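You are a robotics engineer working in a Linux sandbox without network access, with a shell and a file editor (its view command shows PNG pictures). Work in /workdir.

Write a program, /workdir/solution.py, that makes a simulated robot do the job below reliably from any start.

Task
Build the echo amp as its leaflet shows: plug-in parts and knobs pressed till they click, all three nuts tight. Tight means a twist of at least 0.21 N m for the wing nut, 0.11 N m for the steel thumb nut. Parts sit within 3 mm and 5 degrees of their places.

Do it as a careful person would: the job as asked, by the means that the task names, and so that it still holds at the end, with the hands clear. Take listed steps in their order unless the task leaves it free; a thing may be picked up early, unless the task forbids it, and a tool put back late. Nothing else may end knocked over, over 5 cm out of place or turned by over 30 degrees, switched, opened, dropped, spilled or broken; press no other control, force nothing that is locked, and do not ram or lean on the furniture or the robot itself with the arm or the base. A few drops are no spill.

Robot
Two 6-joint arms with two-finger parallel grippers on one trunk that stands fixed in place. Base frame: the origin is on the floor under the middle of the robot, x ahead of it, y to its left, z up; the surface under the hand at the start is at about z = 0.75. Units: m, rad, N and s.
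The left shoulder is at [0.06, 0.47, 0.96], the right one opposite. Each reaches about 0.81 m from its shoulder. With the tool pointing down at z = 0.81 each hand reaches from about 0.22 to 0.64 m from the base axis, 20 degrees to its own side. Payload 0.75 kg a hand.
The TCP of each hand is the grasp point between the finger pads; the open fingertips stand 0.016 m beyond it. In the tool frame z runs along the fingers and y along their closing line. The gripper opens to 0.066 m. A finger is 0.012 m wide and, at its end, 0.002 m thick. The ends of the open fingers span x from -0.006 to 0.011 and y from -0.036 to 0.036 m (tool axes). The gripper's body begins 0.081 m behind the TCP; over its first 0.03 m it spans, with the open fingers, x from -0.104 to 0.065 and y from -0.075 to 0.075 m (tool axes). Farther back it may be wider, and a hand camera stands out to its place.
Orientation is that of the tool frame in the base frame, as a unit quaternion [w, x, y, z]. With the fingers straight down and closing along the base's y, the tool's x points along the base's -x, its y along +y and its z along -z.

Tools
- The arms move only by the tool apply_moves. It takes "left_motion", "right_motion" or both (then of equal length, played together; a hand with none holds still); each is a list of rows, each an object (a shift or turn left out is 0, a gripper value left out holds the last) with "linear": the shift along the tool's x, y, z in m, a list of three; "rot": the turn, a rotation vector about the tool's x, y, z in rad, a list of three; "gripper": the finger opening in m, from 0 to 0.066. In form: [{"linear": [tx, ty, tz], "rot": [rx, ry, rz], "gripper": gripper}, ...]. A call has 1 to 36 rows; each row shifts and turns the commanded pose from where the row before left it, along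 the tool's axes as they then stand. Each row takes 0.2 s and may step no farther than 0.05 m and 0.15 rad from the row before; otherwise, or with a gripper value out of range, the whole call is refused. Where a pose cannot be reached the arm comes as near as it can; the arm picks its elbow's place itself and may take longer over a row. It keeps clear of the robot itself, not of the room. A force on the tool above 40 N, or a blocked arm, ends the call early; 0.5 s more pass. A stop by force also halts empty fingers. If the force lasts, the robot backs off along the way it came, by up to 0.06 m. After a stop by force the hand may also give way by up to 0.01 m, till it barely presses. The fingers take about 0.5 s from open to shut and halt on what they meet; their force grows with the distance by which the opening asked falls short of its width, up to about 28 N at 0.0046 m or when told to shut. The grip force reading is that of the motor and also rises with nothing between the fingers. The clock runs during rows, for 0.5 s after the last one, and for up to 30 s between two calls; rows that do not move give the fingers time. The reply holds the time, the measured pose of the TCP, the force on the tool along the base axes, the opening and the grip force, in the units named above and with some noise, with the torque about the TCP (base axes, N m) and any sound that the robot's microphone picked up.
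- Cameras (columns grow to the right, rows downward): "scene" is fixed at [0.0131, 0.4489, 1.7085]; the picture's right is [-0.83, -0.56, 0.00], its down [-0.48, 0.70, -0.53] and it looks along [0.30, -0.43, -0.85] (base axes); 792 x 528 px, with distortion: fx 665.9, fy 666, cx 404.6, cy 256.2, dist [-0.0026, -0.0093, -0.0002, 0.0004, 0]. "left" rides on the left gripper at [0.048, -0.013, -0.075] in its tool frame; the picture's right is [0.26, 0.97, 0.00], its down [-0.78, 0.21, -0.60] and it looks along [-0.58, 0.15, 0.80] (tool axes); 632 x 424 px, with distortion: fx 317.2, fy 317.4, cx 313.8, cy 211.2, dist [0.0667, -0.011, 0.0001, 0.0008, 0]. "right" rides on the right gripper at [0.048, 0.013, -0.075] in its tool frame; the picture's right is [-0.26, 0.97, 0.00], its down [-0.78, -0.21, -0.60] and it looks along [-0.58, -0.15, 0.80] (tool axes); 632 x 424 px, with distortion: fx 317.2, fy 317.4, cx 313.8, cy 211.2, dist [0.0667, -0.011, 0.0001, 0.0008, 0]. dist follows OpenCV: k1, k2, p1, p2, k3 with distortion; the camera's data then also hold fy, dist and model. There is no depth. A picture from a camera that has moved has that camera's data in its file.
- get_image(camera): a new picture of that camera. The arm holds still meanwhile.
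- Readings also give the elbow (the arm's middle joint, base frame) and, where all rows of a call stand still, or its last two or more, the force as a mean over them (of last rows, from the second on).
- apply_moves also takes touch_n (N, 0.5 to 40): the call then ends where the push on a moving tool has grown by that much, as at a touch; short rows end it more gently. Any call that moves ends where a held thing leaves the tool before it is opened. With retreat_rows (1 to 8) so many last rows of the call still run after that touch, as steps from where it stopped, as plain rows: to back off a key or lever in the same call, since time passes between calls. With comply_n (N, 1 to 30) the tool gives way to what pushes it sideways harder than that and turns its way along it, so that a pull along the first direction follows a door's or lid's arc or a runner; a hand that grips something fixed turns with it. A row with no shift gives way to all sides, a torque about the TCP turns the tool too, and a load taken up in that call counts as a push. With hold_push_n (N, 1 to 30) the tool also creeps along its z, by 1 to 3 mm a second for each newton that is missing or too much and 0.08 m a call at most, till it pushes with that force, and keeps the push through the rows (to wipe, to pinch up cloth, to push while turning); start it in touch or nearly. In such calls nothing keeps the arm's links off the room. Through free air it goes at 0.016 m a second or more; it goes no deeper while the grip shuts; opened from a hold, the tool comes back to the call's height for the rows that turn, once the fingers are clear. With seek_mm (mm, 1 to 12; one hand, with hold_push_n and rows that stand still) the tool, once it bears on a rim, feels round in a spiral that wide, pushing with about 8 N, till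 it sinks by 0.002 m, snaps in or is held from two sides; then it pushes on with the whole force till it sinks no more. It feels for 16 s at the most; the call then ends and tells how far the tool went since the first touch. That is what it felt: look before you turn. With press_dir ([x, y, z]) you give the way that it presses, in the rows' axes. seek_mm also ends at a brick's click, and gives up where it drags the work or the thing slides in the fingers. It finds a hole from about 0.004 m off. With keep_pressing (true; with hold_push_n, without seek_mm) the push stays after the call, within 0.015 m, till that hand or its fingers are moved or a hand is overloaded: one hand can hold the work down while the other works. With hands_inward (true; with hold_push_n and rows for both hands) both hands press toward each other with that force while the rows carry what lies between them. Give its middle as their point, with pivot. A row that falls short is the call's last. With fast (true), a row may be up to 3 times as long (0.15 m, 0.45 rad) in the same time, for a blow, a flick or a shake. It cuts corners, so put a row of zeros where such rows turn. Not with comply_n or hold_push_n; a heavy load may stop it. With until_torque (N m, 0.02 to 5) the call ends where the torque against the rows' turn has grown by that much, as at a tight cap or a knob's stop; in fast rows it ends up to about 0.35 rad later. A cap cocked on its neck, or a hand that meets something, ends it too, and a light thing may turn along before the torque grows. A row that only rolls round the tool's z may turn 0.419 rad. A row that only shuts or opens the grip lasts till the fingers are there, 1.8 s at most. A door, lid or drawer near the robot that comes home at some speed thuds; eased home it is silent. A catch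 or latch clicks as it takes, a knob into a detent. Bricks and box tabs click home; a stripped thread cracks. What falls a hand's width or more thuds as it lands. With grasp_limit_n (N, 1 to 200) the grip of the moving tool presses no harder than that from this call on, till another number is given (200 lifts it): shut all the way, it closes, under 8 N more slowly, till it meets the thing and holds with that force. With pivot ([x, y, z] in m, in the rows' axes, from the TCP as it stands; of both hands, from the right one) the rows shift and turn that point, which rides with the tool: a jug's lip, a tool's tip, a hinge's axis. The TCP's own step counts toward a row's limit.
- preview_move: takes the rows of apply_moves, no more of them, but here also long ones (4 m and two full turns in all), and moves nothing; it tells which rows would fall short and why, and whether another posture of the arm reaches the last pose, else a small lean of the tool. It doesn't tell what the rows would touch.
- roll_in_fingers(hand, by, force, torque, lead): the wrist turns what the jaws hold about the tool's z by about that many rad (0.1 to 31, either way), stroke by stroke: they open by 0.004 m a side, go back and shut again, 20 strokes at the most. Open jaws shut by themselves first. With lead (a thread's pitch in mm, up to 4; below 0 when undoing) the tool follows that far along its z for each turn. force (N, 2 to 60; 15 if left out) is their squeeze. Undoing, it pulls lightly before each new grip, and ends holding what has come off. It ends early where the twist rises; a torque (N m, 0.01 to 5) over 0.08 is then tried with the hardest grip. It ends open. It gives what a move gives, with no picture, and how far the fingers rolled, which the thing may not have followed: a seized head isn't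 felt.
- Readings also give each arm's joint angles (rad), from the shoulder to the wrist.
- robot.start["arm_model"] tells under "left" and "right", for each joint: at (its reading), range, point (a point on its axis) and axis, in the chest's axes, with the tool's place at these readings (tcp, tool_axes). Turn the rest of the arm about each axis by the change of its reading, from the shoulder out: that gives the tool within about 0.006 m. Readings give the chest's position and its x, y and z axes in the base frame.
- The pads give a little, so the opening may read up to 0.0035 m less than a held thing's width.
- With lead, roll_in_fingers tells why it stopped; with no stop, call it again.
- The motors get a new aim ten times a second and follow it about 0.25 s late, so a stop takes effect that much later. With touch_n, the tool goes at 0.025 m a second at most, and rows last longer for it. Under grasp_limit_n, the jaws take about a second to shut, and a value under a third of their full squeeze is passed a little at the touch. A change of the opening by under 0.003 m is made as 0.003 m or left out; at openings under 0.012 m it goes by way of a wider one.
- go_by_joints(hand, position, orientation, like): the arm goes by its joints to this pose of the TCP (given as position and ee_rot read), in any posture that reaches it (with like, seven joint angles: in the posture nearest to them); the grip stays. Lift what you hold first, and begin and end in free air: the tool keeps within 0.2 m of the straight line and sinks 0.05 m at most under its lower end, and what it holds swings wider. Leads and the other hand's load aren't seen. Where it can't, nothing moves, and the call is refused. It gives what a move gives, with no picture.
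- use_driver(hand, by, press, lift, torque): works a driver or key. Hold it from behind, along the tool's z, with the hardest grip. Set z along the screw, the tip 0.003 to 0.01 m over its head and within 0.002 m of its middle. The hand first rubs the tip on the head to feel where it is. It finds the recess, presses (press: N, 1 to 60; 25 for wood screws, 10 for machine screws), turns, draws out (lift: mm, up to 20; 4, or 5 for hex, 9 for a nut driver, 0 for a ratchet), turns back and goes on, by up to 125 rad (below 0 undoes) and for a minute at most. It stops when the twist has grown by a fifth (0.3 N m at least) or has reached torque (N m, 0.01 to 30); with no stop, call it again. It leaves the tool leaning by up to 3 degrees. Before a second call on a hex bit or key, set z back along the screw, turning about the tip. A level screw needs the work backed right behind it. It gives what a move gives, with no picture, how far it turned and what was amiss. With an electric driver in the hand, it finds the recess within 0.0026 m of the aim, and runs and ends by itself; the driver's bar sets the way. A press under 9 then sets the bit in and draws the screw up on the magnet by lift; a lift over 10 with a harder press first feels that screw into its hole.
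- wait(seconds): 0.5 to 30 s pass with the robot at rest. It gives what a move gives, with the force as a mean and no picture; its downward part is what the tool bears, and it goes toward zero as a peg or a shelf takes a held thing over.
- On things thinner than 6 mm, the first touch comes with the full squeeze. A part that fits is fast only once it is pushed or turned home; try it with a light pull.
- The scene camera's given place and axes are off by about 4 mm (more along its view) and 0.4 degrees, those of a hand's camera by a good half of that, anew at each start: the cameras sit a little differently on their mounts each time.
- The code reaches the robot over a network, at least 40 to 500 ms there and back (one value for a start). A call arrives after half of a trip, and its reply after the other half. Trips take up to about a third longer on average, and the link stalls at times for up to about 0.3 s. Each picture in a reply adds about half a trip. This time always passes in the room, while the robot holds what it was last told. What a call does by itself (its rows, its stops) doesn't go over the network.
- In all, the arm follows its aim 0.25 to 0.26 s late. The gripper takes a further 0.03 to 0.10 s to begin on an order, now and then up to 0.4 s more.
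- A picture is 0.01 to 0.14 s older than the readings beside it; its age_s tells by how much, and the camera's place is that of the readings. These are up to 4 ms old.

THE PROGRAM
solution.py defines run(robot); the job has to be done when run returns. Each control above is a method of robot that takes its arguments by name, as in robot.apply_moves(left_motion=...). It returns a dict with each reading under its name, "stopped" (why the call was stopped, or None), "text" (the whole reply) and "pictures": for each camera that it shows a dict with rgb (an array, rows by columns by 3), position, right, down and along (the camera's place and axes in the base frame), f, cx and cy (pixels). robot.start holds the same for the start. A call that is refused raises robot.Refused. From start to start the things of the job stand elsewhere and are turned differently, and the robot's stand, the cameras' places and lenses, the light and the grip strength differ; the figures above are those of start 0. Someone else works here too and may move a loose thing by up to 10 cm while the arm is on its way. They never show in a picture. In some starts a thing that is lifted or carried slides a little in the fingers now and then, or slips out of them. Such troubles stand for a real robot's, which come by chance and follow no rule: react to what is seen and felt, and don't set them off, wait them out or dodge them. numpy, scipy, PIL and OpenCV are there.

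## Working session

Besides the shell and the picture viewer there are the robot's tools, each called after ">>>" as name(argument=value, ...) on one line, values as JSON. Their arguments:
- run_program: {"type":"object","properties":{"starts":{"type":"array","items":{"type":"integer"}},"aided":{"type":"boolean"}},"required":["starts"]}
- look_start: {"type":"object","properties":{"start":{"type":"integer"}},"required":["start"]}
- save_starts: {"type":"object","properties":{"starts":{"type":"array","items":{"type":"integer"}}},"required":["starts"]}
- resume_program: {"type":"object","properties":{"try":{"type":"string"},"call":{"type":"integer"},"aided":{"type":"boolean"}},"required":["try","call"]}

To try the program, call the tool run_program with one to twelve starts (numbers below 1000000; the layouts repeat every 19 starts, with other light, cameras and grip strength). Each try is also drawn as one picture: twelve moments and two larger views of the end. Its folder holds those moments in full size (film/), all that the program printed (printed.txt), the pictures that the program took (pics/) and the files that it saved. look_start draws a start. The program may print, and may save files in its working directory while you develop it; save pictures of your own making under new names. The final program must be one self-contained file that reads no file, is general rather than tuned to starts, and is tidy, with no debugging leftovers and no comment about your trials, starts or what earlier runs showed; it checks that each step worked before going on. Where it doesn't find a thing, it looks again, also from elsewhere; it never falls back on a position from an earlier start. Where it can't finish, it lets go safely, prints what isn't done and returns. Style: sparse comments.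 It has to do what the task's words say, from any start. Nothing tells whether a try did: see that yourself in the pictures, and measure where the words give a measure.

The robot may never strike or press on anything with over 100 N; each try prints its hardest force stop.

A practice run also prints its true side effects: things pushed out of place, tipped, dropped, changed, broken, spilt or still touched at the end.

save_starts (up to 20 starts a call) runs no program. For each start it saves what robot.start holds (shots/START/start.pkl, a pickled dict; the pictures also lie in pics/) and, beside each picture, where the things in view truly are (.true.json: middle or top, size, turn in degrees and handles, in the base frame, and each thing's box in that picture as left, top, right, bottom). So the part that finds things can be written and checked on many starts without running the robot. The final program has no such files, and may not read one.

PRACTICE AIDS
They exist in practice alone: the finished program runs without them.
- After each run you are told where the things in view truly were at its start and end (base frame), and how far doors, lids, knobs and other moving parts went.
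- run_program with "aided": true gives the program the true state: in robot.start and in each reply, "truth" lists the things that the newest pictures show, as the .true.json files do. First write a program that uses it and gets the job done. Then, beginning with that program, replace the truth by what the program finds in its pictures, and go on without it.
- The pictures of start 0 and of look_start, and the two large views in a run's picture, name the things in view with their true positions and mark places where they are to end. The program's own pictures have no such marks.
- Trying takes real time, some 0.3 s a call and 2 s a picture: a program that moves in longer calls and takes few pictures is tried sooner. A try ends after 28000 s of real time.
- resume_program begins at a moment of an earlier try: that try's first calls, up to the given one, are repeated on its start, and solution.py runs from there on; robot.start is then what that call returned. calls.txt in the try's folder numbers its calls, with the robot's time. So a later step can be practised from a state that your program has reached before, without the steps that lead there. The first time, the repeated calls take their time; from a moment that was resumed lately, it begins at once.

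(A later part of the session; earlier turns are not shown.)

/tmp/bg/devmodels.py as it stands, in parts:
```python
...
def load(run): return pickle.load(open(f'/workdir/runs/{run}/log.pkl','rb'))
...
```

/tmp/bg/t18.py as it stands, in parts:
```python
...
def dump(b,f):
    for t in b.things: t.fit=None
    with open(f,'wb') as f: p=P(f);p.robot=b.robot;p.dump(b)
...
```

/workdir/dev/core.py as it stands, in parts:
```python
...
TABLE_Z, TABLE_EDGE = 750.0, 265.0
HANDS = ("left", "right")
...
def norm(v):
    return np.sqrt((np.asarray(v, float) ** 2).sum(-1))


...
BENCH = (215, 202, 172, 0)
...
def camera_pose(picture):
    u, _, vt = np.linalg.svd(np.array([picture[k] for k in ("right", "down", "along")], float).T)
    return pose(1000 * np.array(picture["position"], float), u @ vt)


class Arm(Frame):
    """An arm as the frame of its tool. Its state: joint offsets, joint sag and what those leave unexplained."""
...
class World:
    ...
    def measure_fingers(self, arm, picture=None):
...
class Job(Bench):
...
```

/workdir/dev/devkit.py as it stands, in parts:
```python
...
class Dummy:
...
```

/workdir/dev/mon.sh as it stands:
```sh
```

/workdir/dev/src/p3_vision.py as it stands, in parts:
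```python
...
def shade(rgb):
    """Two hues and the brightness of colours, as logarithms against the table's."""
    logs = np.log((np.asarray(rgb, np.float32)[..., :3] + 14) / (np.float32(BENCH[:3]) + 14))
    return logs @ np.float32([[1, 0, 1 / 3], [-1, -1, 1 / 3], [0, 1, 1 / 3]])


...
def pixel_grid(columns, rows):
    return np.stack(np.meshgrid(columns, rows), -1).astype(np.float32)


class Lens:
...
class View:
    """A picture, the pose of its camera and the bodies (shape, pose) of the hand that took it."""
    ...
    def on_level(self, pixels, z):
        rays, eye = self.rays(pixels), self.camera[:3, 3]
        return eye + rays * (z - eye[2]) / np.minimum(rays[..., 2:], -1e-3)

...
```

>>> run_program(starts=[263,264,265,266,267,268,269,270,271,272,273,274], aided=true)

```text
start 263: the program ran to its end; ended at 2450 s after 1870 calls; force stops 0; side effects: none; picture: runs/069_start263/film.png
truly, at the start (base frame, m): amplifier chassis middle [0.439, -0.086, 0.786], turned 91.0 degrees; ring transformer middle [0.313, -0.043, 0.763], turned -111.0 degrees; clamp disc middle [0.317, 0.175, 0.754], turned -107.0 degrees; main board middle [0.516, -0.28, 0.764], turned -80.0 degrees; tone board middle [0.349, -0.402, 0.777], turned -89.0 degrees; amplifier hood middle [0.465, 0.14, 0.795], turned -86.0 degrees; wing nut middle [0.623, 0.191, 0.757], turned -170.0 degrees; capacitor middle [0.278, -0.155, 0.758], turned -46.0 degrees; capacitor middle [0.285, -0.36, 0.758], turned -61.0 degrees; heat sink middle [0.422, -0.425, 0.757], turned 12.0 degrees; relay middle [0.56, -0.393, 0.758], turned 52.0 degrees; blue player module middle [0.363, -0.257, 0.769], turned -102.0 degrees; red radio module middle [0.353, -0.301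, 0.769], turned -102.0 degrees; flat fuse middle [0.608, -0.304, 0.753], turned 13.0 degrees; steel thumb nut middle [0.363, -0.57, 0.755], turned -10.0 degrees; steel thumb nut middle [0.513, -0.515, 0.755], turned -55.0 degrees
truly, at the end (base frame, m): amplifier chassis middle [0.323, -0.094, 0.786], turned 87.0 degrees; amplifier hood middle [0.323, -0.095, 0.802], turned 86.0 degrees; steel thumb nut middle [0.334, -0.183, 0.816], turned 170.0 degrees; steel thumb nut middle [0.344, -0.007, 0.816], turned 157.0 degrees; amplifier knob middle [0.368, -0.115, 0.821], turned 154.0 degrees; amplifier knob middle [0.37, -0.077, 0.821], turned -156.0 degrees; amplifier knob middle [0.365, -0.153, 0.821], turned -12.0 degrees; amplifier knob middle [0.372, -0.039, 0.821], turned 39.0 degrees; short white lead middle [0.313, -0.635, 0.752]; short white lead middle [0.395, -0.635, 0.752]; module holder middle [0.349, -0.303, 0.754], turned -102.0 degrees; narrow board rest middle [0.433, -0.298, 0.755], turned -90.0 degrees; short white lead middle [0.477, -0.635, 0.752]; narrow white plug middle [0.334, -0.721, 0.753], turned 93.0 degrees; wide white plug middle [0.292, -0.721, 0.754], turned -90.0 degrees; wide white plug middle [0.374, -0.721, 0.754], turned -90.0 degrees
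#259 v24 s4 stopped in row 26 (left hand): the held thing left the  [call:1042 < follow:1060 < steer:1937 < t]
#625 v59 s7 the fuse is not in the fingers as it was [check_grip:2027 < lift:2235 < fetch:2246]
undone 0 wall 31 cpu 182

start 264: the program ran to its end; ended at 2727 s after 1773 calls; force stops 0; side effects: none; picture: runs/069_start264/film.png
truly, at the start (base frame, m): amplifier chassis middle [0.454, -0.015, 0.786], turned -101.0 degrees; ring transformer middle [0.31, 0.021, 0.763], turned 6.0 degrees; clamp disc middle [0.469, 0.393, 0.754], turned 159.0 degrees; main board middle [0.497, -0.221, 0.764], turned -103.0 degrees; tone board middle [0.363, -0.296, 0.772], turned 171.0 degrees; amplifier hood middle [0.461, 0.237, 0.795], turned -86.0 degrees; wing nut middle [0.632, 0.268, 0.757], turned 142.0 degrees; capacitor middle [0.425, -0.478, 0.758], turned -10.0 degrees; capacitor middle [0.616, -0.305, 0.758], turned -45.0 degrees; heat sink middle [0.347, -0.4, 0.757], turned 133.0 degrees; relay middle [0.569, -0.284, 0.758], turned 109.0 degrees; blue player module middle [0.312, -0.104, 0.769], turned -108.0 degrees; red radio module middle [0.299, -0.146, 0.769], turned -108.0 degrees; flat fuse middle [0.342, -0.516, 0.753], turned 71.0 degrees; steel thumb nut middle [0.596, -0.357, 0.755], turned -53.0 degrees; steel thumb nut middle [0.533, -0.363, 0.755], turned -48.0 degrees
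truly, at the end (base frame, m): amplifier chassis middle [0.339, 0.052, 0.786], turned -93.0 degrees; amplifier hood middle [0.339, 0.051, 0.802], turned -93.0 degrees; steel thumb nut middle [0.328, 0.141, 0.816], turned -39.0 degrees; steel thumb nut middle [0.318, -0.035, 0.816], turned 157.0 degrees; amplifier knob middle [0.296, 0.112, 0.821], turned 39.0 degrees; amplifier knob middle [0.29, -0.002, 0.821], turned -29.0 degrees; amplifier knob middle [0.294, 0.074, 0.821], turned -31.0 degrees; amplifier knob middle [0.292, 0.036, 0.821], turned -105.0 degrees; short white lead middle [0.313, -0.585, 0.752]; short white lead middle [0.395, -0.585, 0.752]; short white lead middle [0.477, -0.585, 0.752]; narrow white plug middle [0.334, -0.671, 0.753], turned 93.0 degrees; wide white plug middle [0.374, -0.672, 0.754], turned -90.0 degrees; narrow white plug middle [0.416, -0.671, 0.753], turned 93.0 degrees; wide white plug middle [0.456, -0.672, 0.754], turned -90.0 degrees; short black lead middle [0.559, -0.584, 0.752]

undone 0 wall 33 cpu 159

start 265: the program ran to its end; ended at 2716 s after 1439 calls; force stops 0; side effects: none; picture: runs/069_start265/film.png
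truly, at the start (base frame, m): amplifier chassis middle [0.451, 0.135, 0.786], turned -104.0 degrees; ring transformer middle [0.399, 0.53, 0.763], turned 4.0 degrees; main board middle [0.513, -0.078, 0.764], turned -90.0 degrees; tone board middle [0.322, -0.024, 0.772], turned 92.0 degrees; amplifier hood middle [0.473, 0.377, 0.795], turned -90.0 degrees; wing nut middle [0.309, 0.371, 0.757], turned 116.0 degrees; capacitor middle [0.379, -0.348, 0.758], turned -107.0 degrees; capacitor middle [0.442, -0.207, 0.758], turned -147.0 degrees; heat sink middle [0.322, -0.214, 0.757], turned -76.0 degrees; relay middle [0.519, -0.239, 0.758], turned -68.0 degrees; blue player module middle [0.376, -0.044, 0.769], turned -95.0 degrees; red radio module middle [0.372, -0.089, 0.769], turned -95.0 degrees; flat fuse middle [0.466, -0.136, 0.753], turned -116.0 degrees; steel thumb nut middle [0.649, -0.211, 0.755], turned -175.0 degrees; steel thumb nut middle [0.583, -0.166, 0.755], turned -27.0 degrees; amplifier knob middle [0.574, 0.509, 0.758], turned -138.0 degrees
truly, at the end (base frame, m): amplifier chassis middle [0.334, 0.106, 0.786], turned -104.0 degrees; ring transformer middle [0.378, 0.158, 0.77], turned 44.0 degrees; clamp disc middle [0.378, 0.158, 0.787], turned 55.0 degrees; tone board middle [0.289, 0.116, 0.802], turned -104.0 degrees; amplifier hood middle [0.325, 0.346, 0.795], turned 94.0 degrees; wing nut middle [0.378, 0.158, 0.798], turned -4.0 degrees; blue player module middle [0.377, -0.044, 0.769], turned -96.0 degrees; red radio module middle [0.372, -0.089, 0.769], turned -96.0 degrees; steel thumb nut middle [0.649, -0.211, 0.755], turned -175.0 degrees; steel thumb nut middle [0.583, -0.166, 0.755], turned -27.0 degrees; amplifier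 knob middle [0.574, 0.509, 0.758], turned -138.0 degrees; amplifier knob middle [0.491, 0.201, 0.758], turned -178.0 degrees; amplifier knob middle [0.337, 0.494, 0.758], turned 172.0 degrees; amplifier knob middle [0.293, 0.485, 0.758], turned -94.0 degrees; narrow white plug middle [0.334, -0.521, 0.753], turned 93.0 degrees; wide white plug middle [0.292, -0.521, 0.754], turned -90.0 degrees
#1047 v122 s11 the heat sink is not where it was [lose:1645 < check:1999 < take:2002 < lif]
#1112 v122 s11 no heat sink is in sight [pick:2500 < fill:2508 < work:2545]
#1219 v128 s11 no heat sink is in sight [pick:2500 < fill:2508 < work:2545]
#1367 v140 s11 the heat sink did not stay as it was set down [lose:1645 < set_down:2049 < lift:2238 < ]
#1432 v140 s11 no heat sink is in sight [pick:2500 < fill:2508 < work:2545]
undone 10 wall 34 cpu 512

start 266: the program ran to its end; ended at 2404 s after 1565 calls; force stops 0; side effects: none; picture: runs/069_start266/film.png
truly, at the start (base frame, m): amplifier chassis middle [0.466, -0.03, 0.786], turned -88.0 degrees; ring transformer middle [0.346, 0.15, 0.763], turned -51.0 degrees; clamp disc middle [0.307, -0.032, 0.754], turned -39.0 degrees; main board middle [0.513, -0.228, 0.764], turned -90.0 degrees; tone board middle [0.512, -0.314, 0.772], turned 0.0 degrees; amplifier hood middle [0.488, 0.214, 0.795], turned 89.0 degrees; wing nut middle [0.394, 0.392, 0.757], turned -120.0 degrees; capacitor middle [0.454, -0.504, 0.758], turned 93.0 degrees; capacitor middle [0.373, -0.202, 0.758], turned 28.0 degrees; heat sink middle [0.578, -0.266, 0.757], turned -21.0 degrees; relay middle [0.313, -0.348, 0.758], turned 6.0 degrees; blue player module middle [0.311, -0.207, 0.769], turned -108.0 degrees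; red radio module middle [0.297, -0.25, 0.769], turned -108.0 degrees; flat fuse middle [0.597, -0.384, 0.753], turned 28.0 degrees; steel thumb nut middle [0.325, -0.513, 0.755], turned -107.0 degrees; steel thumb nut middle [0.387, -0.346, 0.755], turned -18.0 degrees
truly, at the end (base frame, m): amplifier chassis middle [0.313, 0.014, 0.786], turned -85.0 degrees; amplifier hood middle [0.314, 0.014, 0.802], turned -85.0 degrees; steel thumb nut middle [0.305, -0.075, 0.816], turned 98.0 degrees; steel thumb nut middle [0.29, 0.101, 0.816], turned -100.0 degrees; amplifier knob middle [0.266, 0.03, 0.821], turned -36.0 degrees; amplifier knob middle [0.273, -0.046, 0.821], turned 99.0 degrees; amplifier knob middle [0.262, 0.068, 0.821], turned -106.0 degrees; amplifier knob middle [0.269, -0.008, 0.821], turned -76.0 degrees; short white lead middle [0.313, -0.585, 0.752]; short white lead middle [0.395, -0.585, 0.752]; short white lead middle [0.477, -0.585, 0.752]; narrow white plug middle [0.334, -0.671, 0.753], turned 93.0 degrees; wide white plug middle [0.374, -0.672, 0.754], turned -90.0 degrees; narrow white plug middle [0.416, -0.671, 0.753], turned 93.0 degrees; module holder middle [0.294, -0.253, 0.754], turned -108.0 degrees; wide white plug middle [0.456, -0.672, 0.754], turned -90.0 degrees
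#1434 v175 s20 no way to bring the knob to its place [lift:2225 < fetch:2246 < insert:2313 < f]
undone 0 wall 29 cpu 139

start 267: the program ran to its end; ended at 1831 s after 1501 calls; force stops 0; side effects: none; picture: runs/069_start267/film.png
truly, at the start (base frame, m): amplifier chassis middle [0.47, 0.07, 0.786], turned -94.0 degrees; ring transformer middle [0.318, 0.172, 0.763], turned 83.0 degrees; clamp disc middle [0.32, 0.277, 0.754], turned 170.0 degrees; main board middle [0.489, -0.134, 0.764], turned -92.0 degrees; tone board middle [0.402, -0.305, 0.772], turned -1.0 degrees; amplifier hood middle [0.47, 0.344, 0.795], turned -95.0 degrees; wing nut middle [0.282, 0.361, 0.757], turned 53.0 degrees; capacitor middle [0.503, -0.407, 0.758], turned -17.0 degrees; capacitor middle [0.415, -0.365, 0.758], turned 134.0 degrees; heat sink middle [0.313, -0.241, 0.757], turned 54.0 degrees; relay middle [0.59, -0.277, 0.758], turned 67.0 degrees; blue player module middle [0.367, -0.086, 0.769], turned -91.0 degrees; red radio module middle [0.366, -0.131, 0.769], turned -91.0 degrees; flat fuse middle [0.62, -0.206, 0.753], turned 120.0 degrees; steel thumb nut middle [0.284, -0.419, 0.755], turned 71.0 degrees; steel thumb nut middle [0.318, 0.031, 0.755], turned 78.0 degrees
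truly, at the end (base frame, m): amplifier chassis middle [0.32, 0.067, 0.786], turned -89.0 degrees; amplifier hood middle [0.321, 0.066, 0.802], turned -89.0 degrees; steel thumb nut middle [0.305, -0.021, 0.816], turned -91.0 degrees; steel thumb nut middle [0.303, 0.155, 0.816], turned 63.0 degrees; amplifier knob middle [0.274, 0.086, 0.821], turned 178.0 degrees; amplifier knob middle [0.273, 0.124, 0.821], turned 49.0 degrees; amplifier knob middle [0.275, 0.01, 0.821], turned 90.0 degrees; amplifier knob middle [0.274, 0.048, 0.821], turned -6.0 degrees; short white lead middle [0.313, -0.485, 0.752]; short white lead middle [0.395, -0.485, 0.752]; narrow white plug middle [0.334, -0.571, 0.753], turned 93.0 degrees; wide white plug middle [0.374, -0.571, 0.754], turned -90.0 degrees; wide white plug middle [0.292, -0.571, 0.754], turned -90.0 degrees; narrow white plug middle [0.416, -0.571, 0.753], turned 93.0 degrees; short white lead middle [0.477, -0.485, 0.752]; wide white plug middle [0.456, -0.571, 0.754], turned -90.0 degrees

undone 0 wall 25 cpu 131

start 268: the program ran to its end; ended at 1981 s after 1607 calls; force stops 0; side effects: none; picture: runs/069_start268/film.png
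truly, at the start (base frame, m): amplifier chassis middle [0.477, 0.076, 0.786], turned -91.0 degrees; ring transformer middle [0.308, 0.159, 0.763], turned 76.0 degrees; clamp disc middle [0.375, 0.258, 0.754], turned -113.0 degrees; main board middle [0.491, -0.127, 0.764], turned -86.0 degrees; tone board middle [0.326, -0.288, 0.772], turned 88.0 degrees; amplifier hood middle [0.446, 0.42, 0.795], turned 94.0 degrees; wing nut middle [0.465, 0.25, 0.757], turned 121.0 degrees; capacitor middle [0.558, -0.266, 0.758], turned -174.0 degrees; capacitor middle [0.285, -0.352, 0.758], turned 50.0 degrees; heat sink middle [0.432, -0.284, 0.757], turned -163.0 degrees; relay middle [0.544, -0.333, 0.758], turned 80.0 degrees; blue player module middle [0.295, -0.086, 0.769], turned -86.0 degrees; red radio module middle [0.299, -0.131, 0.769], turned -86.0 degrees; flat fuse middle [0.311, 0.031, 0.753], turned -166.0 degrees; steel thumb nut middle [0.35, -0.403, 0.755], turned -132.0 degrees; steel thumb nut middle [0.662, -0.366, 0.755], turned 173.0 degrees
truly, at the end (base frame, m): amplifier chassis middle [0.328, 0.059, 0.786], turned -88.0 degrees; amplifier hood middle [0.328, 0.059, 0.802], turned -88.0 degrees; steel thumb nut middle [0.314, -0.03, 0.816], turned 82.0 degrees; steel thumb nut middle [0.309, 0.146, 0.816], turned -17.0 degrees; amplifier knob middle [0.283, 0.001, 0.821], turned 81.0 degrees; amplifier knob middle [0.282, 0.039, 0.821], turned -139.0 degrees; amplifier knob middle [0.28, 0.115, 0.821], turned -71.0 degrees; amplifier knob middle [0.281, 0.077, 0.821], turned -30.0 degrees; short white lead middle [0.313, -0.485, 0.752]; short white lead middle [0.395, -0.485, 0.752]; narrow white plug middle [0.334, -0.571, 0.753], turned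 93.0 degrees; wide white plug middle [0.292, -0.572, 0.754], turned -90.0 degrees; wide white plug middle [0.374, -0.572, 0.754], turned -90.0 degrees; narrow white plug middle [0.416, -0.571, 0.753], turned 93.0 degrees; short white lead middle [0.477, -0.485, 0.752]; wide white plug middle [0.456, -0.572, 0.754], turned -90.0 degrees

undone 0 wall 26 cpu 132

start 269: the program ran to its end; ended at 1019 s after 795 calls; force stops 0; side effects: none; picture: runs/069_start269/film.png
truly, at the start (base frame, m): amplifier chassis middle [0.527, 0.0, 0.786], turned -90.0 degrees; ring transformer middle [0.377, 0.013, 0.763], turned -146.0 degrees; clamp disc middle [0.354, 0.256, 0.754], turned 36.0 degrees; main board middle [0.563, -0.178, 0.764], turned -90.0 degrees; tone board middle [0.418, -0.391, 0.772], turned 99.0 degrees; amplifier hood middle [0.524, 0.23, 0.795], turned -90.0 degrees; wing nut middle [0.44, 0.427, 0.757], turned -153.0 degrees; capacitor middle [0.388, -0.098, 0.758], turned -142.0 degrees; capacitor middle [0.475, -0.279, 0.758], turned -126.0 degrees; heat sink middle [0.509, -0.35, 0.757], turned 110.0 degrees; relay middle [0.572, -0.277, 0.758], turned 102.0 degrees; blue player module middle [0.395, -0.185, 0.769], turned -107.0 degrees; red radio module middle [0.382, -0.228, 0.769], turned -107.0 degrees; flat fuse middle [0.681, -0.227, 0.753], turned 171.0 degrees; steel thumb nut middle [0.638, -0.433, 0.755], turned 168.0 degrees; steel thumb nut middle [0.637, -0.254, 0.755], turned 65.0 degrees
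truly, at the end (base frame, m): amplifier chassis middle [0.36, 0.027, 0.786], turned -85.0 degrees; ring transformer middle [0.384, 0.091, 0.77], turned 151.0 degrees; clamp disc middle [0.384, 0.091, 0.787], turned 82.0 degrees; main board middle [0.392, -0.004, 0.77], turned -85.0 degrees; tone board middle [0.314, 0.023, 0.802], turned -85.0 degrees; amplifier hood middle [0.524, 0.231, 0.795], turned -91.0 degrees; wing nut middle [0.384, 0.091, 0.798], turned -158.0 degrees; capacitor middle [0.323, -0.166, 0.758], turned -180.0 degrees; capacitor middle [0.475, -0.279, 0.758], turned -126.0 degrees; heat sink middle [0.509, -0.35, 0.757], turned 110.0 degrees; relay middle [0.572, -0.277, 0.758], turned 102.0 degrees; blue player module middle [0.395, -0.185, 0.769], turned -107.0 degrees; red radio module middle [0.382, -0.228, 0.769], turned -107.0 degrees; flat fuse middle [0.699, -0.208, 0.753], turned 60.0 degrees; steel thumb nut middle [0.638, -0.433, 0.755], turned 168.0 degrees; steel thumb nut middle [0.637, -0.254, 0.755], turned 65.0 degrees
#518 v56 s7 the grip missed the fuse [take:2014 < lift:2233 < fetch:2246 < ins]
#587 v57 s7 no way to bring the fuse to its place [lift:2225 < fetch:2246 < insert:2313 < f]
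#654 v58 s7 no way to bring the fuse to its place [lift:2225 < fetch:2246 < insert:2313 < f]
#721 v59 s7 no way to bring the fuse to its place [lift:2225 < fetch:2246 < insert:2313 < f]
#788 v60 s7 no way to bring the fuse to its place [lift:2225 < fetch:2246 < insert:2313 < f]
undone 14 wall 17 cpu 159

start 270: the program ran to its end; ended at 525 s after 327 calls; force stops 0; side effects: none; picture: runs/069_start270/film.png
truly, at the start (base frame, m): amplifier chassis middle [0.442, -0.03, 0.786], turned -88.0 degrees; ring transformer middle [0.339, 0.162, 0.763], turned -15.0 degrees; clamp disc middle [0.31, 0.283, 0.754], turned 98.0 degrees; main board middle [0.524, -0.254, 0.764], turned -86.0 degrees; tone board middle [0.591, -0.453, 0.772], turned 98.0 degrees; amplifier hood middle [0.459, 0.225, 0.795], turned -91.0 degrees; wing nut middle [0.584, 0.219, 0.757], turned 106.0 degrees; capacitor middle [0.323, -0.131, 0.758], turned 48.0 degrees; capacitor middle [0.598, -0.287, 0.758], turned 45.0 degrees; heat sink middle [0.437, -0.39, 0.757], turned -167.0 degrees; relay middle [0.329, -0.223, 0.758], turned 87.0 degrees; blue player module middle [0.388, -0.224, 0.769], turned -92.0 degrees; red radio module middle [0.386, -0.269, 0.769], turned -92.0 degrees; flat fuse middle [0.319, -0.36, 0.753], turned -77.0 degrees; steel thumb nut middle [0.54, -0.111, 0.755], turned -130.0 degrees; amplifier knob middle [0.397, 0.389, 0.758], turned -52.0 degrees
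truly, at the end (base frame, m): amplifier chassis middle [0.442, -0.03, 0.786], turned -88.0 degrees; ring transformer middle [0.339, 0.162, 0.763], turned -15.0 degrees; clamp disc middle [0.31, 0.283, 0.754], turned 98.0 degrees; main board middle [0.524, -0.254, 0.764], turned -86.0 degrees; tone board middle [0.591, -0.453, 0.772], turned 98.0 degrees; amplifier hood middle [0.459, 0.225, 0.795], turned -91.0 degrees; capacitor middle [0.323, -0.131, 0.758], turned 48.0 degrees; capacitor middle [0.598, -0.287, 0.758], turned 45.0 degrees; heat sink middle [0.437, -0.39, 0.757], turned -167.0 degrees; relay middle [0.329, -0.223, 0.758], turned 87.0 degrees; blue player module middle [0.388, -0.224, 0.769], turned -92.0 degrees; red radio module middle [0.386, -0.269, 0.769], turned -92.0 degrees; flat fuse middle [0.319, -0.36, 0.753], turned -77.0 degrees; steel thumb nut middle [0.54, -0.111, 0.755], turned -130.0 degrees; steel thumb nut middle [0.549, -0.488, 0.755], turned 160.0 degrees; amplifier knob middle [0.397, 0.389, 0.758], turned -52.0 degrees
#60 v0 s0 the chassis is not in sight [anchor:1764 < take_stock:1889 < survey:2]
#125 v0 s0 the chassis is not in sight [anchor:1764 < take_stock:1889 < survey:2]
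#190 v0 s0 the chassis is not in sight [anchor:1764 < take_stock:1889 < survey:2]
#255 v0 s0 the chassis is not in sight [anchor:1764 < take_stock:1889 < survey:2]
#320 v0 s0 the chassis is not in sight [anchor:1764 < take_stock:1889 < survey:2]
undone 0 wall 7 cpu 40

start 271: the program ran to its end; ended at 2344 s after 1633 calls; force stops 0; side effects: none; picture: runs/069_start271/film.png
truly, at the start (base frame, m): amplifier chassis middle [0.453, 0.072, 0.786], turned -90.0 degrees; ring transformer middle [0.33, 0.153, 0.763], turned -103.0 degrees; clamp disc middle [0.351, 0.319, 0.754], turned -145.0 degrees; main board middle [0.525, -0.117, 0.764], turned -91.0 degrees; tone board middle [0.529, -0.234, 0.772], turned 170.0 degrees; amplifier hood middle [0.473, 0.327, 0.795], turned -90.0 degrees; wing nut middle [0.549, 0.142, 0.757], turned 84.0 degrees; capacitor middle [0.29, -0.153, 0.758], turned -123.0 degrees; capacitor middle [0.474, -0.306, 0.758], turned -31.0 degrees; heat sink middle [0.306, -0.33, 0.757], turned 77.0 degrees; relay middle [0.542, -0.334, 0.758], turned -122.0 degrees; blue player module middle [0.357, -0.093, 0.769], turned -78.0 degrees; red radio module middle [0.367, -0.137, 0.769], turned -78.0 degrees; flat fuse middle [0.297, -0.107, 0.753], turned 132.0 degrees; steel thumb nut middle [0.377, -0.336, 0.755], turned 119.0 degrees; steel thumb nut middle [0.274, -0.193, 0.755], turned 27.0 degrees
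truly, at the end (base frame, m): amplifier chassis middle [0.319, 0.059, 0.786], turned -89.0 degrees; amplifier hood middle [0.32, 0.059, 0.802], turned -89.0 degrees; steel thumb nut middle [0.305, -0.029, 0.816], turned -27.0 degrees; steel thumb nut middle [0.301, 0.147, 0.816], turned 106.0 degrees; amplifier knob middle [0.272, 0.115, 0.821], turned -23.0 degrees; amplifier knob middle [0.275, 0.001, 0.821], turned -159.0 degrees; amplifier knob middle [0.274, 0.039, 0.821], turned -79.0 degrees; amplifier knob middle [0.273, 0.077, 0.821], turned 62.0 degrees; short white lead middle [0.313, -0.485, 0.752]; short white lead middle [0.395, -0.485, 0.752]; narrow white plug middle [0.334, -0.571, 0.753], turned 93.0 degrees; wide white plug middle [0.374, -0.571, 0.754], turned -90.0 degrees; narrow white plug middle [0.416, -0.571, 0.753], turned 93.0 degrees; short white lead middle [0.477, -0.485, 0.752]; wide white plug middle [0.456, -0.571, 0.754], turned -90.0 degrees; green handset middle [0.508, -0.682, 0.831], turned -90.0 degrees

undone 0 wall 30 cpu 152

start 272: the program ran to its end; ended at 2190 s after 1687 calls; force stops 0; side effects: none; picture: runs/069_start272/film.png
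truly, at the start (base frame, m): amplifier chassis middle [0.504, -0.016, 0.786], turned -99.0 degrees; ring transformer middle [0.36, 0.205, 0.763], turned -21.0 degrees; clamp disc middle [0.489, 0.401, 0.754], turned -152.0 degrees; main board middle [0.556, -0.227, 0.764], turned -94.0 degrees; tone board middle [0.369, -0.483, 0.775], turned 94.0 degrees; amplifier hood middle [0.533, 0.239, 0.795], turned -91.0 degrees; wing nut middle [0.416, 0.334, 0.757], turned 25.0 degrees; capacitor middle [0.552, -0.429, 0.758], turned -139.0 degrees; capacitor middle [0.498, -0.348, 0.758], turned -6.0 degrees; heat sink middle [0.677, -0.468, 0.757], turned -121.0 degrees; relay middle [0.435, -0.444, 0.758], turned -157.0 degrees; blue player module middle [0.366, -0.234, 0.769], turned -64.0 degrees; red radio module middle [0.386, -0.274, 0.769], turned -64.0 degrees; flat fuse middle [0.33, -0.404, 0.753], turned -6.0 degrees; steel thumb nut middle [0.488, -0.171, 0.755], turned 86.0 degrees; steel thumb nut middle [0.386, -0.369, 0.755], turned -94.0 degrees
truly, at the end (base frame, m): amplifier chassis middle [0.358, 0.007, 0.786], turned -89.0 degrees; amplifier hood middle [0.359, 0.006, 0.802], turned -89.0 degrees; steel thumb nut middle [0.341, 0.094, 0.816], turned 95.0 degrees; steel thumb nut middle [0.344, -0.082, 0.816], turned 109.0 degrees; amplifier knob middle [0.312, 0.025, 0.821], turned -114.0 degrees; amplifier knob middle [0.311, 0.063, 0.821], turned -56.0 degrees; amplifier knob middle [0.312, -0.013, 0.821], turned 24.0 degrees; amplifier knob middle [0.313, -0.051, 0.821], turned 27.0 degrees; short white lead middle [0.363, -0.585, 0.752]; short white lead middle [0.445, -0.585, 0.752]; wide white plug middle [0.342, -0.671, 0.754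], turned -91.0 degrees; narrow white plug middle [0.384, -0.671, 0.753], turned 92.0 degrees; wide white plug middle [0.424, -0.671, 0.754], turned -90.0 degrees; module holder middle [0.382, -0.277, 0.754], turned -63.0 degrees; short white lead middle [0.527, -0.585, 0.752]; narrow white plug middle [0.466, -0.671, 0.753], turned 93.0 degrees

undone 0 wall 29 cpu 144

start 273: the program ran to its end; ended at 1910 s after 1154 calls; force stops 0; side effects: am main on the floor; am can0 on the floor; am can1 on the floor; am relay on the floor; am fuse on the floor; picture: runs/069_start273/film.png
truly, at the start (base frame, m): amplifier chassis middle [0.518, 0.074, 0.786], turned -97.0 degrees; ring transformer middle [0.369, 0.096, 0.763], turned 37.0 degrees; clamp disc middle [0.351, 0.293, 0.754], turned -75.0 degrees; main board middle [0.547, -0.133, 0.764], turned -84.0 degrees; tone board middle [0.402, -0.305, 0.775], turned -64.0 degrees; amplifier hood middle [0.499, 0.351, 0.795], turned -105.0 degrees; wing nut middle [0.367, 0.515, 0.757], turned -127.0 degrees; capacitor middle [0.571, -0.406, 0.758], turned -89.0 degrees; capacitor middle [0.553, -0.286, 0.758], turned 56.0 degrees; heat sink middle [0.666, -0.349, 0.757], turned -10.0 degrees; relay middle [0.608, -0.36, 0.758], turned 32.0 degrees; blue player module middle [0.393, -0.135, 0.769], turned -86.0 degrees; red radio module middle [0.396, -0.18, 0.769], turned -86.0 degrees; flat fuse middle [0.695, -0.258, 0.753], turned 141.0 degrees; steel thumb nut middle [0.446, -0.094, 0.755], turned 135.0 degrees; steel thumb nut middle [0.664, -0.196, 0.755], turned -121.0 degrees
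truly, at the end (base frame, m): amplifier chassis middle [0.367, 0.012, 0.786], turned -93.0 degrees; ring transformer middle [0.4, 0.072, 0.77], turned 90.0 degrees; clamp disc middle [0.399, 0.073, 0.787], turned -49.0 degrees; main board middle [0.63, -0.255, 0.021], turned -14.0 degrees; tone board middle [0.32, 0.014, 0.802], turned -93.0 degrees; amplifier hood middle [0.499, 0.351, 0.795], turned -105.0 degrees; wing nut middle [0.399, 0.073, 0.798], turned -158.0 degrees; capacitor middle [0.587, -0.258, 0.014], turned 179.0 degrees; capacitor middle [0.593, -0.234, 0.014], turned 159.0 degrees; heat sink middle [0.666, -0.349, 0.757], turned -10.0 degrees; relay middle [0.667, -0.279, 0.009], turned -14.0 degrees; blue player module middle [0.393, -0.135, 0.769], turned -86.0 degrees; red radio module middle [0.396, -0.18, 0.769], turned -86.0 degrees; flat fuse middle [0.67, -0.255, 0.009], turned 166.0 degrees; steel thumb nut middle [0.475, -0.266, 0.755], turned 134.0 degrees; steel thumb nut middle [0.664, -0.196, 0.755], turned -121.0 degrees
#781 v95 s10 the capacitor is not where it was [lose:1645 < check:1999 < take:2002 < lif]
#851 v95 s10 the capacitor is not where it was [lose:1645 < check:1999 < take:2002 < lif]
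#933 v97 s10 the capacitor is not in the fingers as it was [check_grip:2027 < enter:2267 < insert:23]
#1049 v102 s10 the capacitor is not where it was [lose:1645 < check:1999 < take:2002 < lif]
#1138 v104 s10 the capacitor is not in the fingers as it was [check_grip:2027 < lift:2235 < fetch:2246]
undone 11 wall 24 cpu 233

start 274: the program ran to its end; ended at 2109 s after 1580 calls; force stops 0; side effects: none; picture: runs/069_start274/film.png
truly, at the start (base frame, m): amplifier chassis middle [0.463, 0.06, 0.786], turned -88.0 degrees; ring transformer middle [0.308, 0.196, 0.763], turned -31.0 degrees; clamp disc middle [0.302, 0.328, 0.754], turned -61.0 degrees; main board middle [0.489, -0.137, 0.764], turned -89.0 degrees; tone board middle [0.61, -0.268, 0.772], turned 113.0 degrees; amplifier hood middle [0.483, 0.333, 0.795], turned -90.0 degrees; wing nut middle [0.376, 0.361, 0.757], turned 14.0 degrees; capacitor middle [0.325, -0.363, 0.758], turned 49.0 degrees; capacitor middle [0.378, -0.299, 0.758], turned -107.0 degrees; heat sink middle [0.395, -0.38, 0.757], turned 96.0 degrees; relay middle [0.485, -0.244, 0.758], turned -154.0 degrees; blue player module middle [0.342, -0.133, 0.769], turned -101.0 degrees; red radio module middle [0.333, -0.177, 0.769], turned -101.0 degrees; flat fuse middle [0.529, -0.256, 0.753], turned -120.0 degrees; steel thumb nut middle [0.407, -0.076, 0.755], turned 117.0 degrees; steel thumb nut middle [0.526, -0.326, 0.755], turned 55.0 degrees
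truly, at the end (base frame, m): amplifier chassis middle [0.324, 0.019, 0.786], turned -88.0 degrees; amplifier hood middle [0.325, 0.019, 0.802], turned -88.0 degrees; steel thumb nut middle [0.306, 0.106, 0.816], turned -55.0 degrees; steel thumb nut middle [0.311, -0.069, 0.816], turned -101.0 degrees; amplifier knob middle [0.279, -0.001, 0.821], turned 29.0 degrees; amplifier knob middle [0.28, -0.039, 0.821], turned 10.0 degrees; amplifier knob middle [0.276, 0.075, 0.821], turned -88.0 degrees; amplifier knob middle [0.277, 0.037, 0.821], turned 6.0 degrees; short white lead middle [0.313, -0.485, 0.752]; short white lead middle [0.395, -0.485, 0.752]; narrow white plug middle [0.334, -0.571, 0.753], turned 93.0 degrees; wide white plug middle [0.292, -0.571, 0.754], turned -90.0 degrees; wide white plug middle [0.374, -0.571, 0.754], turned -90.0 degrees; narrow white plug middle [0.416, -0.571, 0.753], turned 93.0 degrees; short white lead middle [0.477, -0.485, 0.752]; wide white plug middle [0.456, -0.571, 0.754], turned -90.0 degrees

undone 0 wall 27 cpu 136
```

```bash
cd /workdir/dev; pkill -f mon.sh; sort -k2 -n /tmp/mon.txt | tail -2 | cut -c1-200; cat > t54.py <<'E'
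from devkit import *
start,log=pickle.load(open(glob.glob(f'/workdir/runs/{sys.argv[1]}/tour{sys.argv[2]}.pkl')[0],'rb'))
ims=[cv2.resize(cv2.imdecode(e['pic']['rgb'],1)[...,::-1],None,fx=.45,fy=.45,interpolation=cv2.INTER_AREA) for e in log]
n=len(ims);ims+=[0*ims[0]]*(-n%6)
cv2.imwrite('/tmp/a.png',np.vstack([np.hstack(ims[i:i+6]) for i in range(0,n,6)]))
E
python3 t54.py 069_start270 1; head -20 ../runs/069_start270/log.txt | cut -c1-200
```

```text
14:46:36 3223 761 12 15 15 4 3 288 15 4 3 287 4 3 239 15 4 3 287 15 4 3 287 15 15 4 3 289 4 3 287 15 4 3 287 15 4 3 288 15 4 3 287 15 4 3 288 15 4 3 287  16.10
14:47:36 3228 755 12 15 15 4 3 288 15 4 3 288 4 3 251 15 4 3 287 15 4 3 287 15 15 4 3 289 4 3 288 15 4 3 287 15 4 3 288 15 4 3 287 15 4 3 288 15 4 3 287  16.70

FAIL Failed('the chassis is not in sight') anchor:1764 < take_stock:1889 < survey:2441 < work:2538
SAVED f1 call 60 t 95.2
Setback: the chassis is not in sight.

FAIL Failed('the chassis is not in sight') anchor:1764 < take_stock:1889 < survey:2441 < work:2538
SAVED f2 call 125 t 198.1
Setback: the chassis is not in sight.

FAIL Failed('the chassis is not in sight') anchor:1764 < take_stock:1889 < survey:2441 < work:2538
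SAVED f3 call 190 t 305.0
Setback: the chassis is not in sight.

FAIL Failed('the chassis is not in sight') anchor:1764 < take_stock:1889 < survey:2441 < work:2538
SAVED f4 call 255 t 412.4
Setback: the chassis is not in sight.

FAIL Failed('the chassis is not in sight') anchor:1764 < take_stock:1889 < survey:2441 < work:2538
SAVED f5 call 320 t 515.0
Setback: the chassis is not in sight.
```

View /tmp/a.png

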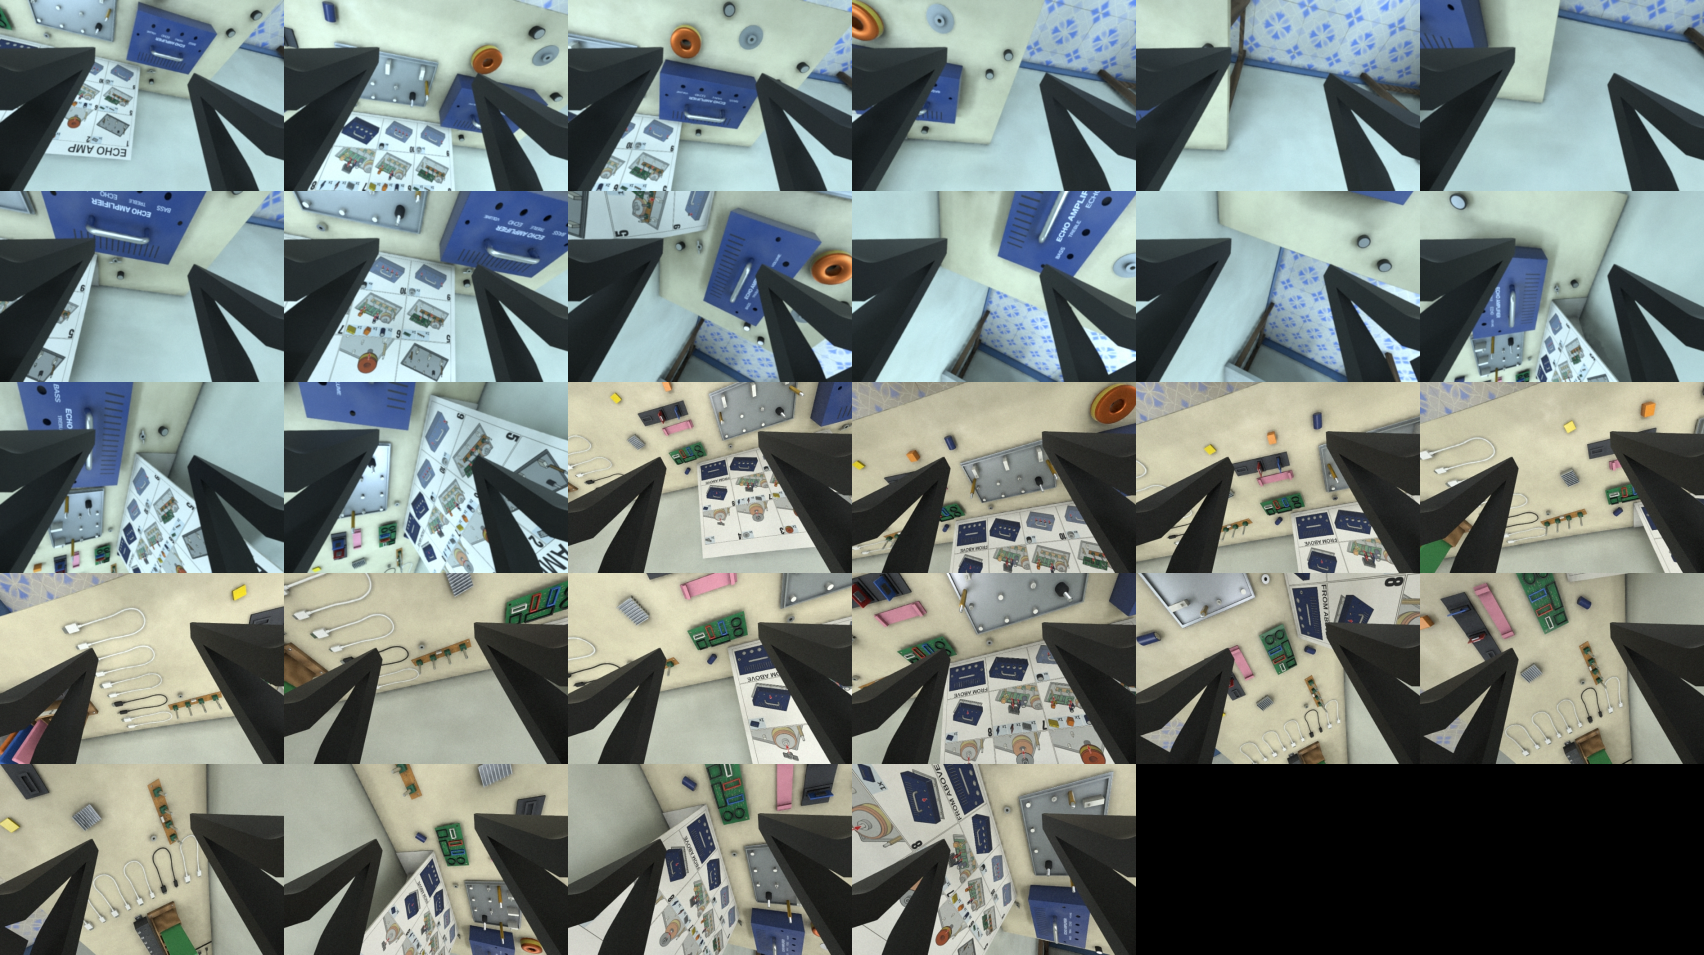

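```bash
cd /workdir/dev; cat > t55.py <<'E'
from devkit import *
def load(run,tour=1):
    start,log=pickle.load(open(glob.glob(f'/workdir/runs/{run}/tour{tour}.pkl')[0],'rb'))
    un=lambda p: dict(p,rgb=cv2.imdecode(p['rgb'],1))
    start['pictures']={k:un(p) for k,p in start['pictures'].items()}
    r=Dummy();r.start=start;r.truth=None
    b=Job(r)
    for arm in b.arms: b.measure_fingers(arm,start['pictures'][arm.name])
    return b,[(b.arms[e['hand']=='right'],dict(e['reply'],text=''),un(e['pic'])) for e in log]
Arm.pause=lambda s:None
if __name__=='__main__':
    b,shots=load(sys.argv[1])
    print(BENCH)
    for a,r,p in shots:
        v=View(p,camera_pose(p))
        pixels = pixel_grid(*(np.arange(4, size, 8) for size in v.lens.size))
        x, y, _ = v.on_level(pixels, TABLE_Z).T
        c = v.rgb[4::8, 4::8][((x > TABLE_EDGE) & (x < 560) & (y > -540) & (y < 430)).T]
        c=c[c.mean(1)>110]
        print(a.name,v.gain,len(c),np.median(c,0) if len(c) else '')
E
python3 t55.py 069_start270; grep -n "BENCH" src/*.py | head
```

```text
(215, 202, 172, 0)
left [1. 1. 1.] 882 [168. 192. 186.]
left [1. 1. 1.] 1394 [196. 217. 202.]
left [1. 1. 1.] 1033 [192. 212. 197.]
left [1. 1. 1.] 827 [186. 206. 191.]
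left [1. 1. 1.] 361 [195. 218. 202.]
left [1. 1. 1.] 267 [194. 216. 200.]
left [1. 1. 1.] 547 [180. 201. 190.]
left [1. 1. 1.] 839 [164. 188. 189.]
left [1. 1. 1.] 756 [163.  180.5 171. ]
left [1. 1. 1.] 757 [192. 214. 208.]
left [1. 1. 1.] 851 [192. 213. 199.]
left [1. 1. 1.] 867 [180. 201. 190.]
left [1. 1. 1.] 605 [154. 175. 183.]
left [1. 1. 1.] 857 [174. 194. 191.]
right [1.02 0.98 0.97] 1210 [205. 200. 172.]
right [1.11 1.06 1.05] 1463 [191. 187. 161.]
right [1.05 1.   1.  ] 1481 [204. 200. 171.]
right [1.03 0.99 0.98] 1304 [208. 204. 175.]
right [0.98 0.94 0.93] 812 [219. 215. 185.]
right [1.08 1.03 1.02] 703 [199. 195. 168.]
right [0.99 0.94 0.94] 1322 [217. 212. 182.]
right [1.14 1.09 1.09] 1227 [175. 171. 154.]
right [1.08 1.03 1.02] 1363 [197. 193. 169.]
right [1.14 1.09 1.08] 1049 [188. 184. 159.]
right [1.12 1.07 1.06] 1040 [192. 189. 163.]
right [1.12 1.06 1.06] 884 [189.  186.5 161. ]
right [1.18 1.13 1.12] 682 [179. 172. 150.]
right [1.12 1.07 1.06] 803 [178. 175. 154.]
src/p2_parts.py:4:BENCH = (215, 202, 172, 0)
src/p3_vision.py:4:HUES = np.float32(np.eye(3) - 0.67 * np.outer(unit(BENCH[:3]), unit(BENCH[:3])))
src/p3_vision.py:9:    logs = np.log((np.asarray(rgb, np.float32)[..., :3] + 14) / (np.float32(BENCH[:3]) + 14))
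src/p3_vision.py:97:                gain = gain * np.float32(BENCH[:3] / np.median(colours[bare] * gain, axis=0))
src/p3_vision.py:132:        colour = np.tile(np.array(BENCH, float), (len(rays), 1))
```

```bash
cd /workdir/dev; grep -n "gain" src/p[4-9A]*.py | cut -c1-170; ls ../runs/*/tour1.pkl | wc -l; cat > t56.py <<'E'
from devkit import *
def table(p):
    lens=Lens(p);v=View.__new__(View);v.lens=lens;v.camera=camera_pose(p)
    pixels = pixel_grid(*(np.arange(4, size, 8) for size in lens.size))
    x, y, _ = v.on_level(pixels, TABLE_Z).T
    return p['rgb'][4::8, 4::8][((x > TABLE_EDGE) & (x < 560) & (y > -540) & (y < 430)).T]
out=[]
for f in sorted(glob.glob('/workdir/runs/*/tour1.pkl')):
    start,log=pickle.load(open(f,'rb'))
    for hand in HANDS:
        ps=[dict(e['pic'],rgb=cv2.imdecode(e['pic']['rgb'],1)) for e in log if e['hand']==hand]
        c=np.concatenate([table(p) for p in ps]);s=shade(c);lit=s[:,2]>-0.6
        H=cv2.GaussianBlur(np.histogram2d(s[lit,0],s[lit,1],80,[(-.4,.4)]*2)[0],(0,0),1.5)
        pk=np.array(np.unravel_index(H.argmax(),H.shape))*.01-.395
        g=np.array(BENCH[:3])/np.median(c[lit&(norm(s[:,:2]-pk)<.04)],0)
        old=np.median([View(p,camera_pose(p)).gain for p in ps],0)
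        I,J=np.indices(H.shape)*.01-.395
        second=H[np.hypot(I-pk[0],J-pk[1])>.07].max()/H.max()
        d=np.log(g/old);out.append((f.split('/')[3],hand,pk,second,np.ptp(d),d.mean(),g))
pickle.dump(out,open('/tmp/gains.pkl','wb'))
P=np.array([o[2] for o in out]);print(len(P),P.mean(0),P.std(0),np.sort(norm(P))[-8:])
for o in sorted(out,key=lambda o:-o[3])[:5]+sorted(out,key=lambda o:-o[4])[:5]: print(o[0],o[1],o[2],round(o[3],2),round(o[4],3),round(o[5],3))
G=np.array([o[6].mean() for o in out]);print(np.sort(G)[[0,1,2,-3,-2,-1]])
E
python3 t56.py
```

```text
src/p4_filter.py:21:        gain = cross @ np.linalg.inv(np.eye(len(H)) + info @ H @ cross)
src/p4_filter.py:22:        self.cov = self.cov - gain @ info @ cross.T
src/p4_filter.py:24:        step = gain @ pull
src/p4_filter.py:61:    def against(self, other, point=None):
src/p4_filter.py:71:        rows, T = self.against(parent), self.T
src/p5_arm.py:11:# A joint trails its aim by the sag, and by the friction band against its motion.
src/p5_arm.py:62:        self.read, self.q, self.lead, self.offset, self.gain = None, None, np.zeros(6), np.zeros(6), None
src/p7_find.py:24:        """How much shades look like a body, and how much they speak against its edge being near."""
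src/p7_find.py:41:        return shown, shade(sample(self.view.rgb, pixels)[shown] * self.view.gain)
src/p8_world.py:66:        """Counts the part as loose again."""
src/p8_world.py:140:        return View(picture, arm.camera.T, own, arm.gain)
src/p8_world.py:160:        H = thing.against(arm.camera)
src/p8_world.py:192:            H = arm.against(arm.camera, T[:3, 3])
src/p8_world.py:242:            H = chassis.against(arm.camera)
src/p8_world.py:308:        """Finds the amp again by one of its parts, after it has been shoved."""
src/p8_world.py:358:            arm.gain = np.median([View(picture, camera_pose(picture)).gain for taker, _, picture in shots if taker is arm], 0)
src/p9_bench.py:22:    def steer(self, arm, goal, opening=None, again=True):
src/p9_bench.py:31:            if not again or arm.spare_reach(arm.T) > 50:
src/pA_job.py:113:        """Presses the plug-in parts round a site again if one was heard to come loose."""
137
274 [-0.02  0.  ] [0.03 0.03] [0.11 0.11 0.11 0.11 0.13 0.13 0.14 0.18]
055_start64 left [ 0.02 -0.02] 0.34 0.005 0.029
066_start233 left [ 0.02 -0.03] 0.29 0.007 -0.005
067_start246 left [-0.01 -0.01] 0.29 0.005 0.037
065_start227 left [-0.03  0.02] 0.28 0.005 -0.01
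055_start62 left [ 0.02 -0.01] 0.28 0.005 0.004
069_start270 left [-0.16  0.08] 0.14 0.254 -0.017
058_start124 left [-0.01 -0.01] 0.2 0.029 -0.008
059_start124 left [-0.01 -0.01] 0.2 0.021 -0.006
064_start207 left [-0.04 -0.03] 0.16 0.02 -0.004
054_start47 left [-0.11  0.07] 0.2 0.019 0.011
[0.89 0.91 0.92 1.42 1.42 1.42]
```

```bash
cd /workdir/runs; grep -n "=====\|FAIL\|PLAN\|enter\|seat\|left " 069_start273/log.txt | sed -n 20,80p | cut -c1-200
```

```text
52:   enter 0 2 [ 0.28 14.21] [0.28 6.91] [0. 0. 0.] [ 1.9 -1.8  3.5]
88:===== 5 tone board
89:PLAN tone board right grip 26 13.5 tilt 2 at [ 410. -297.  752.] stop None 0.0
95:   enter 0 1 [ 0.69 10.61] [0.76 3.14] [0. 0. 0.] [0.1 0.5 3.5]
97:   seat [0.39 0.53]
99:   left True [0.4  0.03]
101:===== 6 main board
102:PLAN main board right grip 15 56.0 tilt 8 at [ 552. -125.  761.] stop None 4.1
110:   enter 0 2 [ 0.86 11.3 ] [0.34 4.27] [0. 0. 0.] [1.9 1.1 3.4]
112:   seat [0.48 0.32]
114:   left True [ 0.47 -0.01]
116:===== 7 fuse
118:PLAN fuse right grip 102 23.88032183861945 tilt 40 at [ 696. -253.  753.] stop (array([ 401., -340.,  752.]), 90) 25.1
122:PLAN fuse right grip 23 19.0 tilt 40 at [ 404. -337.  752.] stop (array([ 410., -340.,  750.]), 0) 9.3
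126:PLAN fuse right grip 0 19.0 tilt 0 at [ 412. -337.  750.] stop None 0.0
130:   enter 0 1 [0.43 6.67] [0.65 0.67] [0. 0. 0.] [1.1 1.6 3.8]
134:   seat [ 0.59 -0.8 ]
136:   left True [ 0.14 -0.01]
138:===== 8 relay
139:PLAN relay right grip 0 15.0 tilt 0 at [ 617. -350.  750.] stop None 0.1
143:   enter 0 0 [0.38 5.65] [0.46 1.93] [0. 0. 0.] [0.1 1.5 6.1]
149:   seat [0.95 0.72]
151:   left True [1.21 0.17]
156:===== 9 capacitor
158:PLAN capacitor right grip 27 16.0 tilt 0 at [ 592. -396.  758.] stop (array([ 397., -337.,  758.]), 90) 11.7
162:PLAN capacitor right grip 23 16.0 tilt 40 at [ 400. -342.  758.] stop (array([ 410., -340.,  750.]), 0) 13.3
167:PLAN capacitor right grip 1 16.0 tilt 8 at [ 411. -337.  750.] stop None 0.9
171:   enter 0 0 [0.41 4.  ] [1.41 0.74] [0. 0. 0.] [-1.2 -0.3  3.2]
174:   seat [ 1.62 -0.64]
176:   left True [0.16 0.01]
178:===== 10 capacitor
180:PLAN capacitor right grip 39 16.0 tilt 48 at [ 571. -284.  758.] stop (array([ 410., -340.,  750.]), 0) 11.4
185:PLAN capacitor right grip 1 16.0 tilt 8 at [ 412. -338.  750.] stop None 0.7
190:   enter 0 2 [0.58 7.36] [ 0.6  -0.77] [0. 0. 0.] [-2.8 -4.6  3.7]
195:   seat [ 0.79 -4.46]
197:   left True [0.25 0.02]
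202:PLAN capacitor right grip 10 16.0 tilt 8 at [387.  23. 795.] stop (array([ 410., -340.,  776.]), 180) 27.5
206:PLAN capacitor right grip 36 16.0 tilt 50 at [ 412. -338.  776.] stop (array([ 431., -331.,  758.]), 90) 25.2
208:FAIL Failed('the capacitor is not where it was') lose:1645 < check:1999 < take:2002 < lift:2233 < fetch:2246 < insert:2313 < fill:2513 < work:2545
214:===== 10 capacitor
215:PLAN capacitor right grip 1 16.0 tilt 8 at [ 424. -316.  750.] stop None 0.7
217:FAIL Failed('the capacitor is not where it was') lose:1645 < check:1999 < take:2002 < lift:2233 < fetch:2246 < insert:2313 < fill:2513 < work:2545
223:===== 10 capacitor
224:PLAN capacitor right grip 1 16.0 tilt 8 at [ 424. -317.  750.] stop None 0.7
228:FAIL Failed('the capacitor is not in the fingers as it was') check_grip:2027 < enter:2267 < insert:2315 < fill:2513 < work:2545
236:===== 10 capacitor
241:PLAN capacitor right grip 9 16.0 tilt 0 at [ 299. -141.  777.] stop (array([ 410., -340.,  776.]), 180) 18.6
245:PLAN capacitor right grip 36 16.0 tilt 50 at [ 411. -338.  776.] stop (array([ 397., -340.,  758.]), 90) 18.6
247:FAIL Failed('the capacitor is not where it was') lose:1645 < check:1999 < take:2002 < lift:2233 < fetch:2246 < insert:2313 < fill:2513 < work:2545
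252:===== 10 capacitor
257:PLAN capacitor right grip 36 16.0 tilt 50 at [ 412. -338.  778.] stop (array([ 331., -221.,  758.]), 90) 24.1
261:FAIL Failed('the capacitor is not in the fingers as it was') check_grip:2027 < lift:2235 < fetch:2246 < insert:2313 < fill:2513 < work:2545
```

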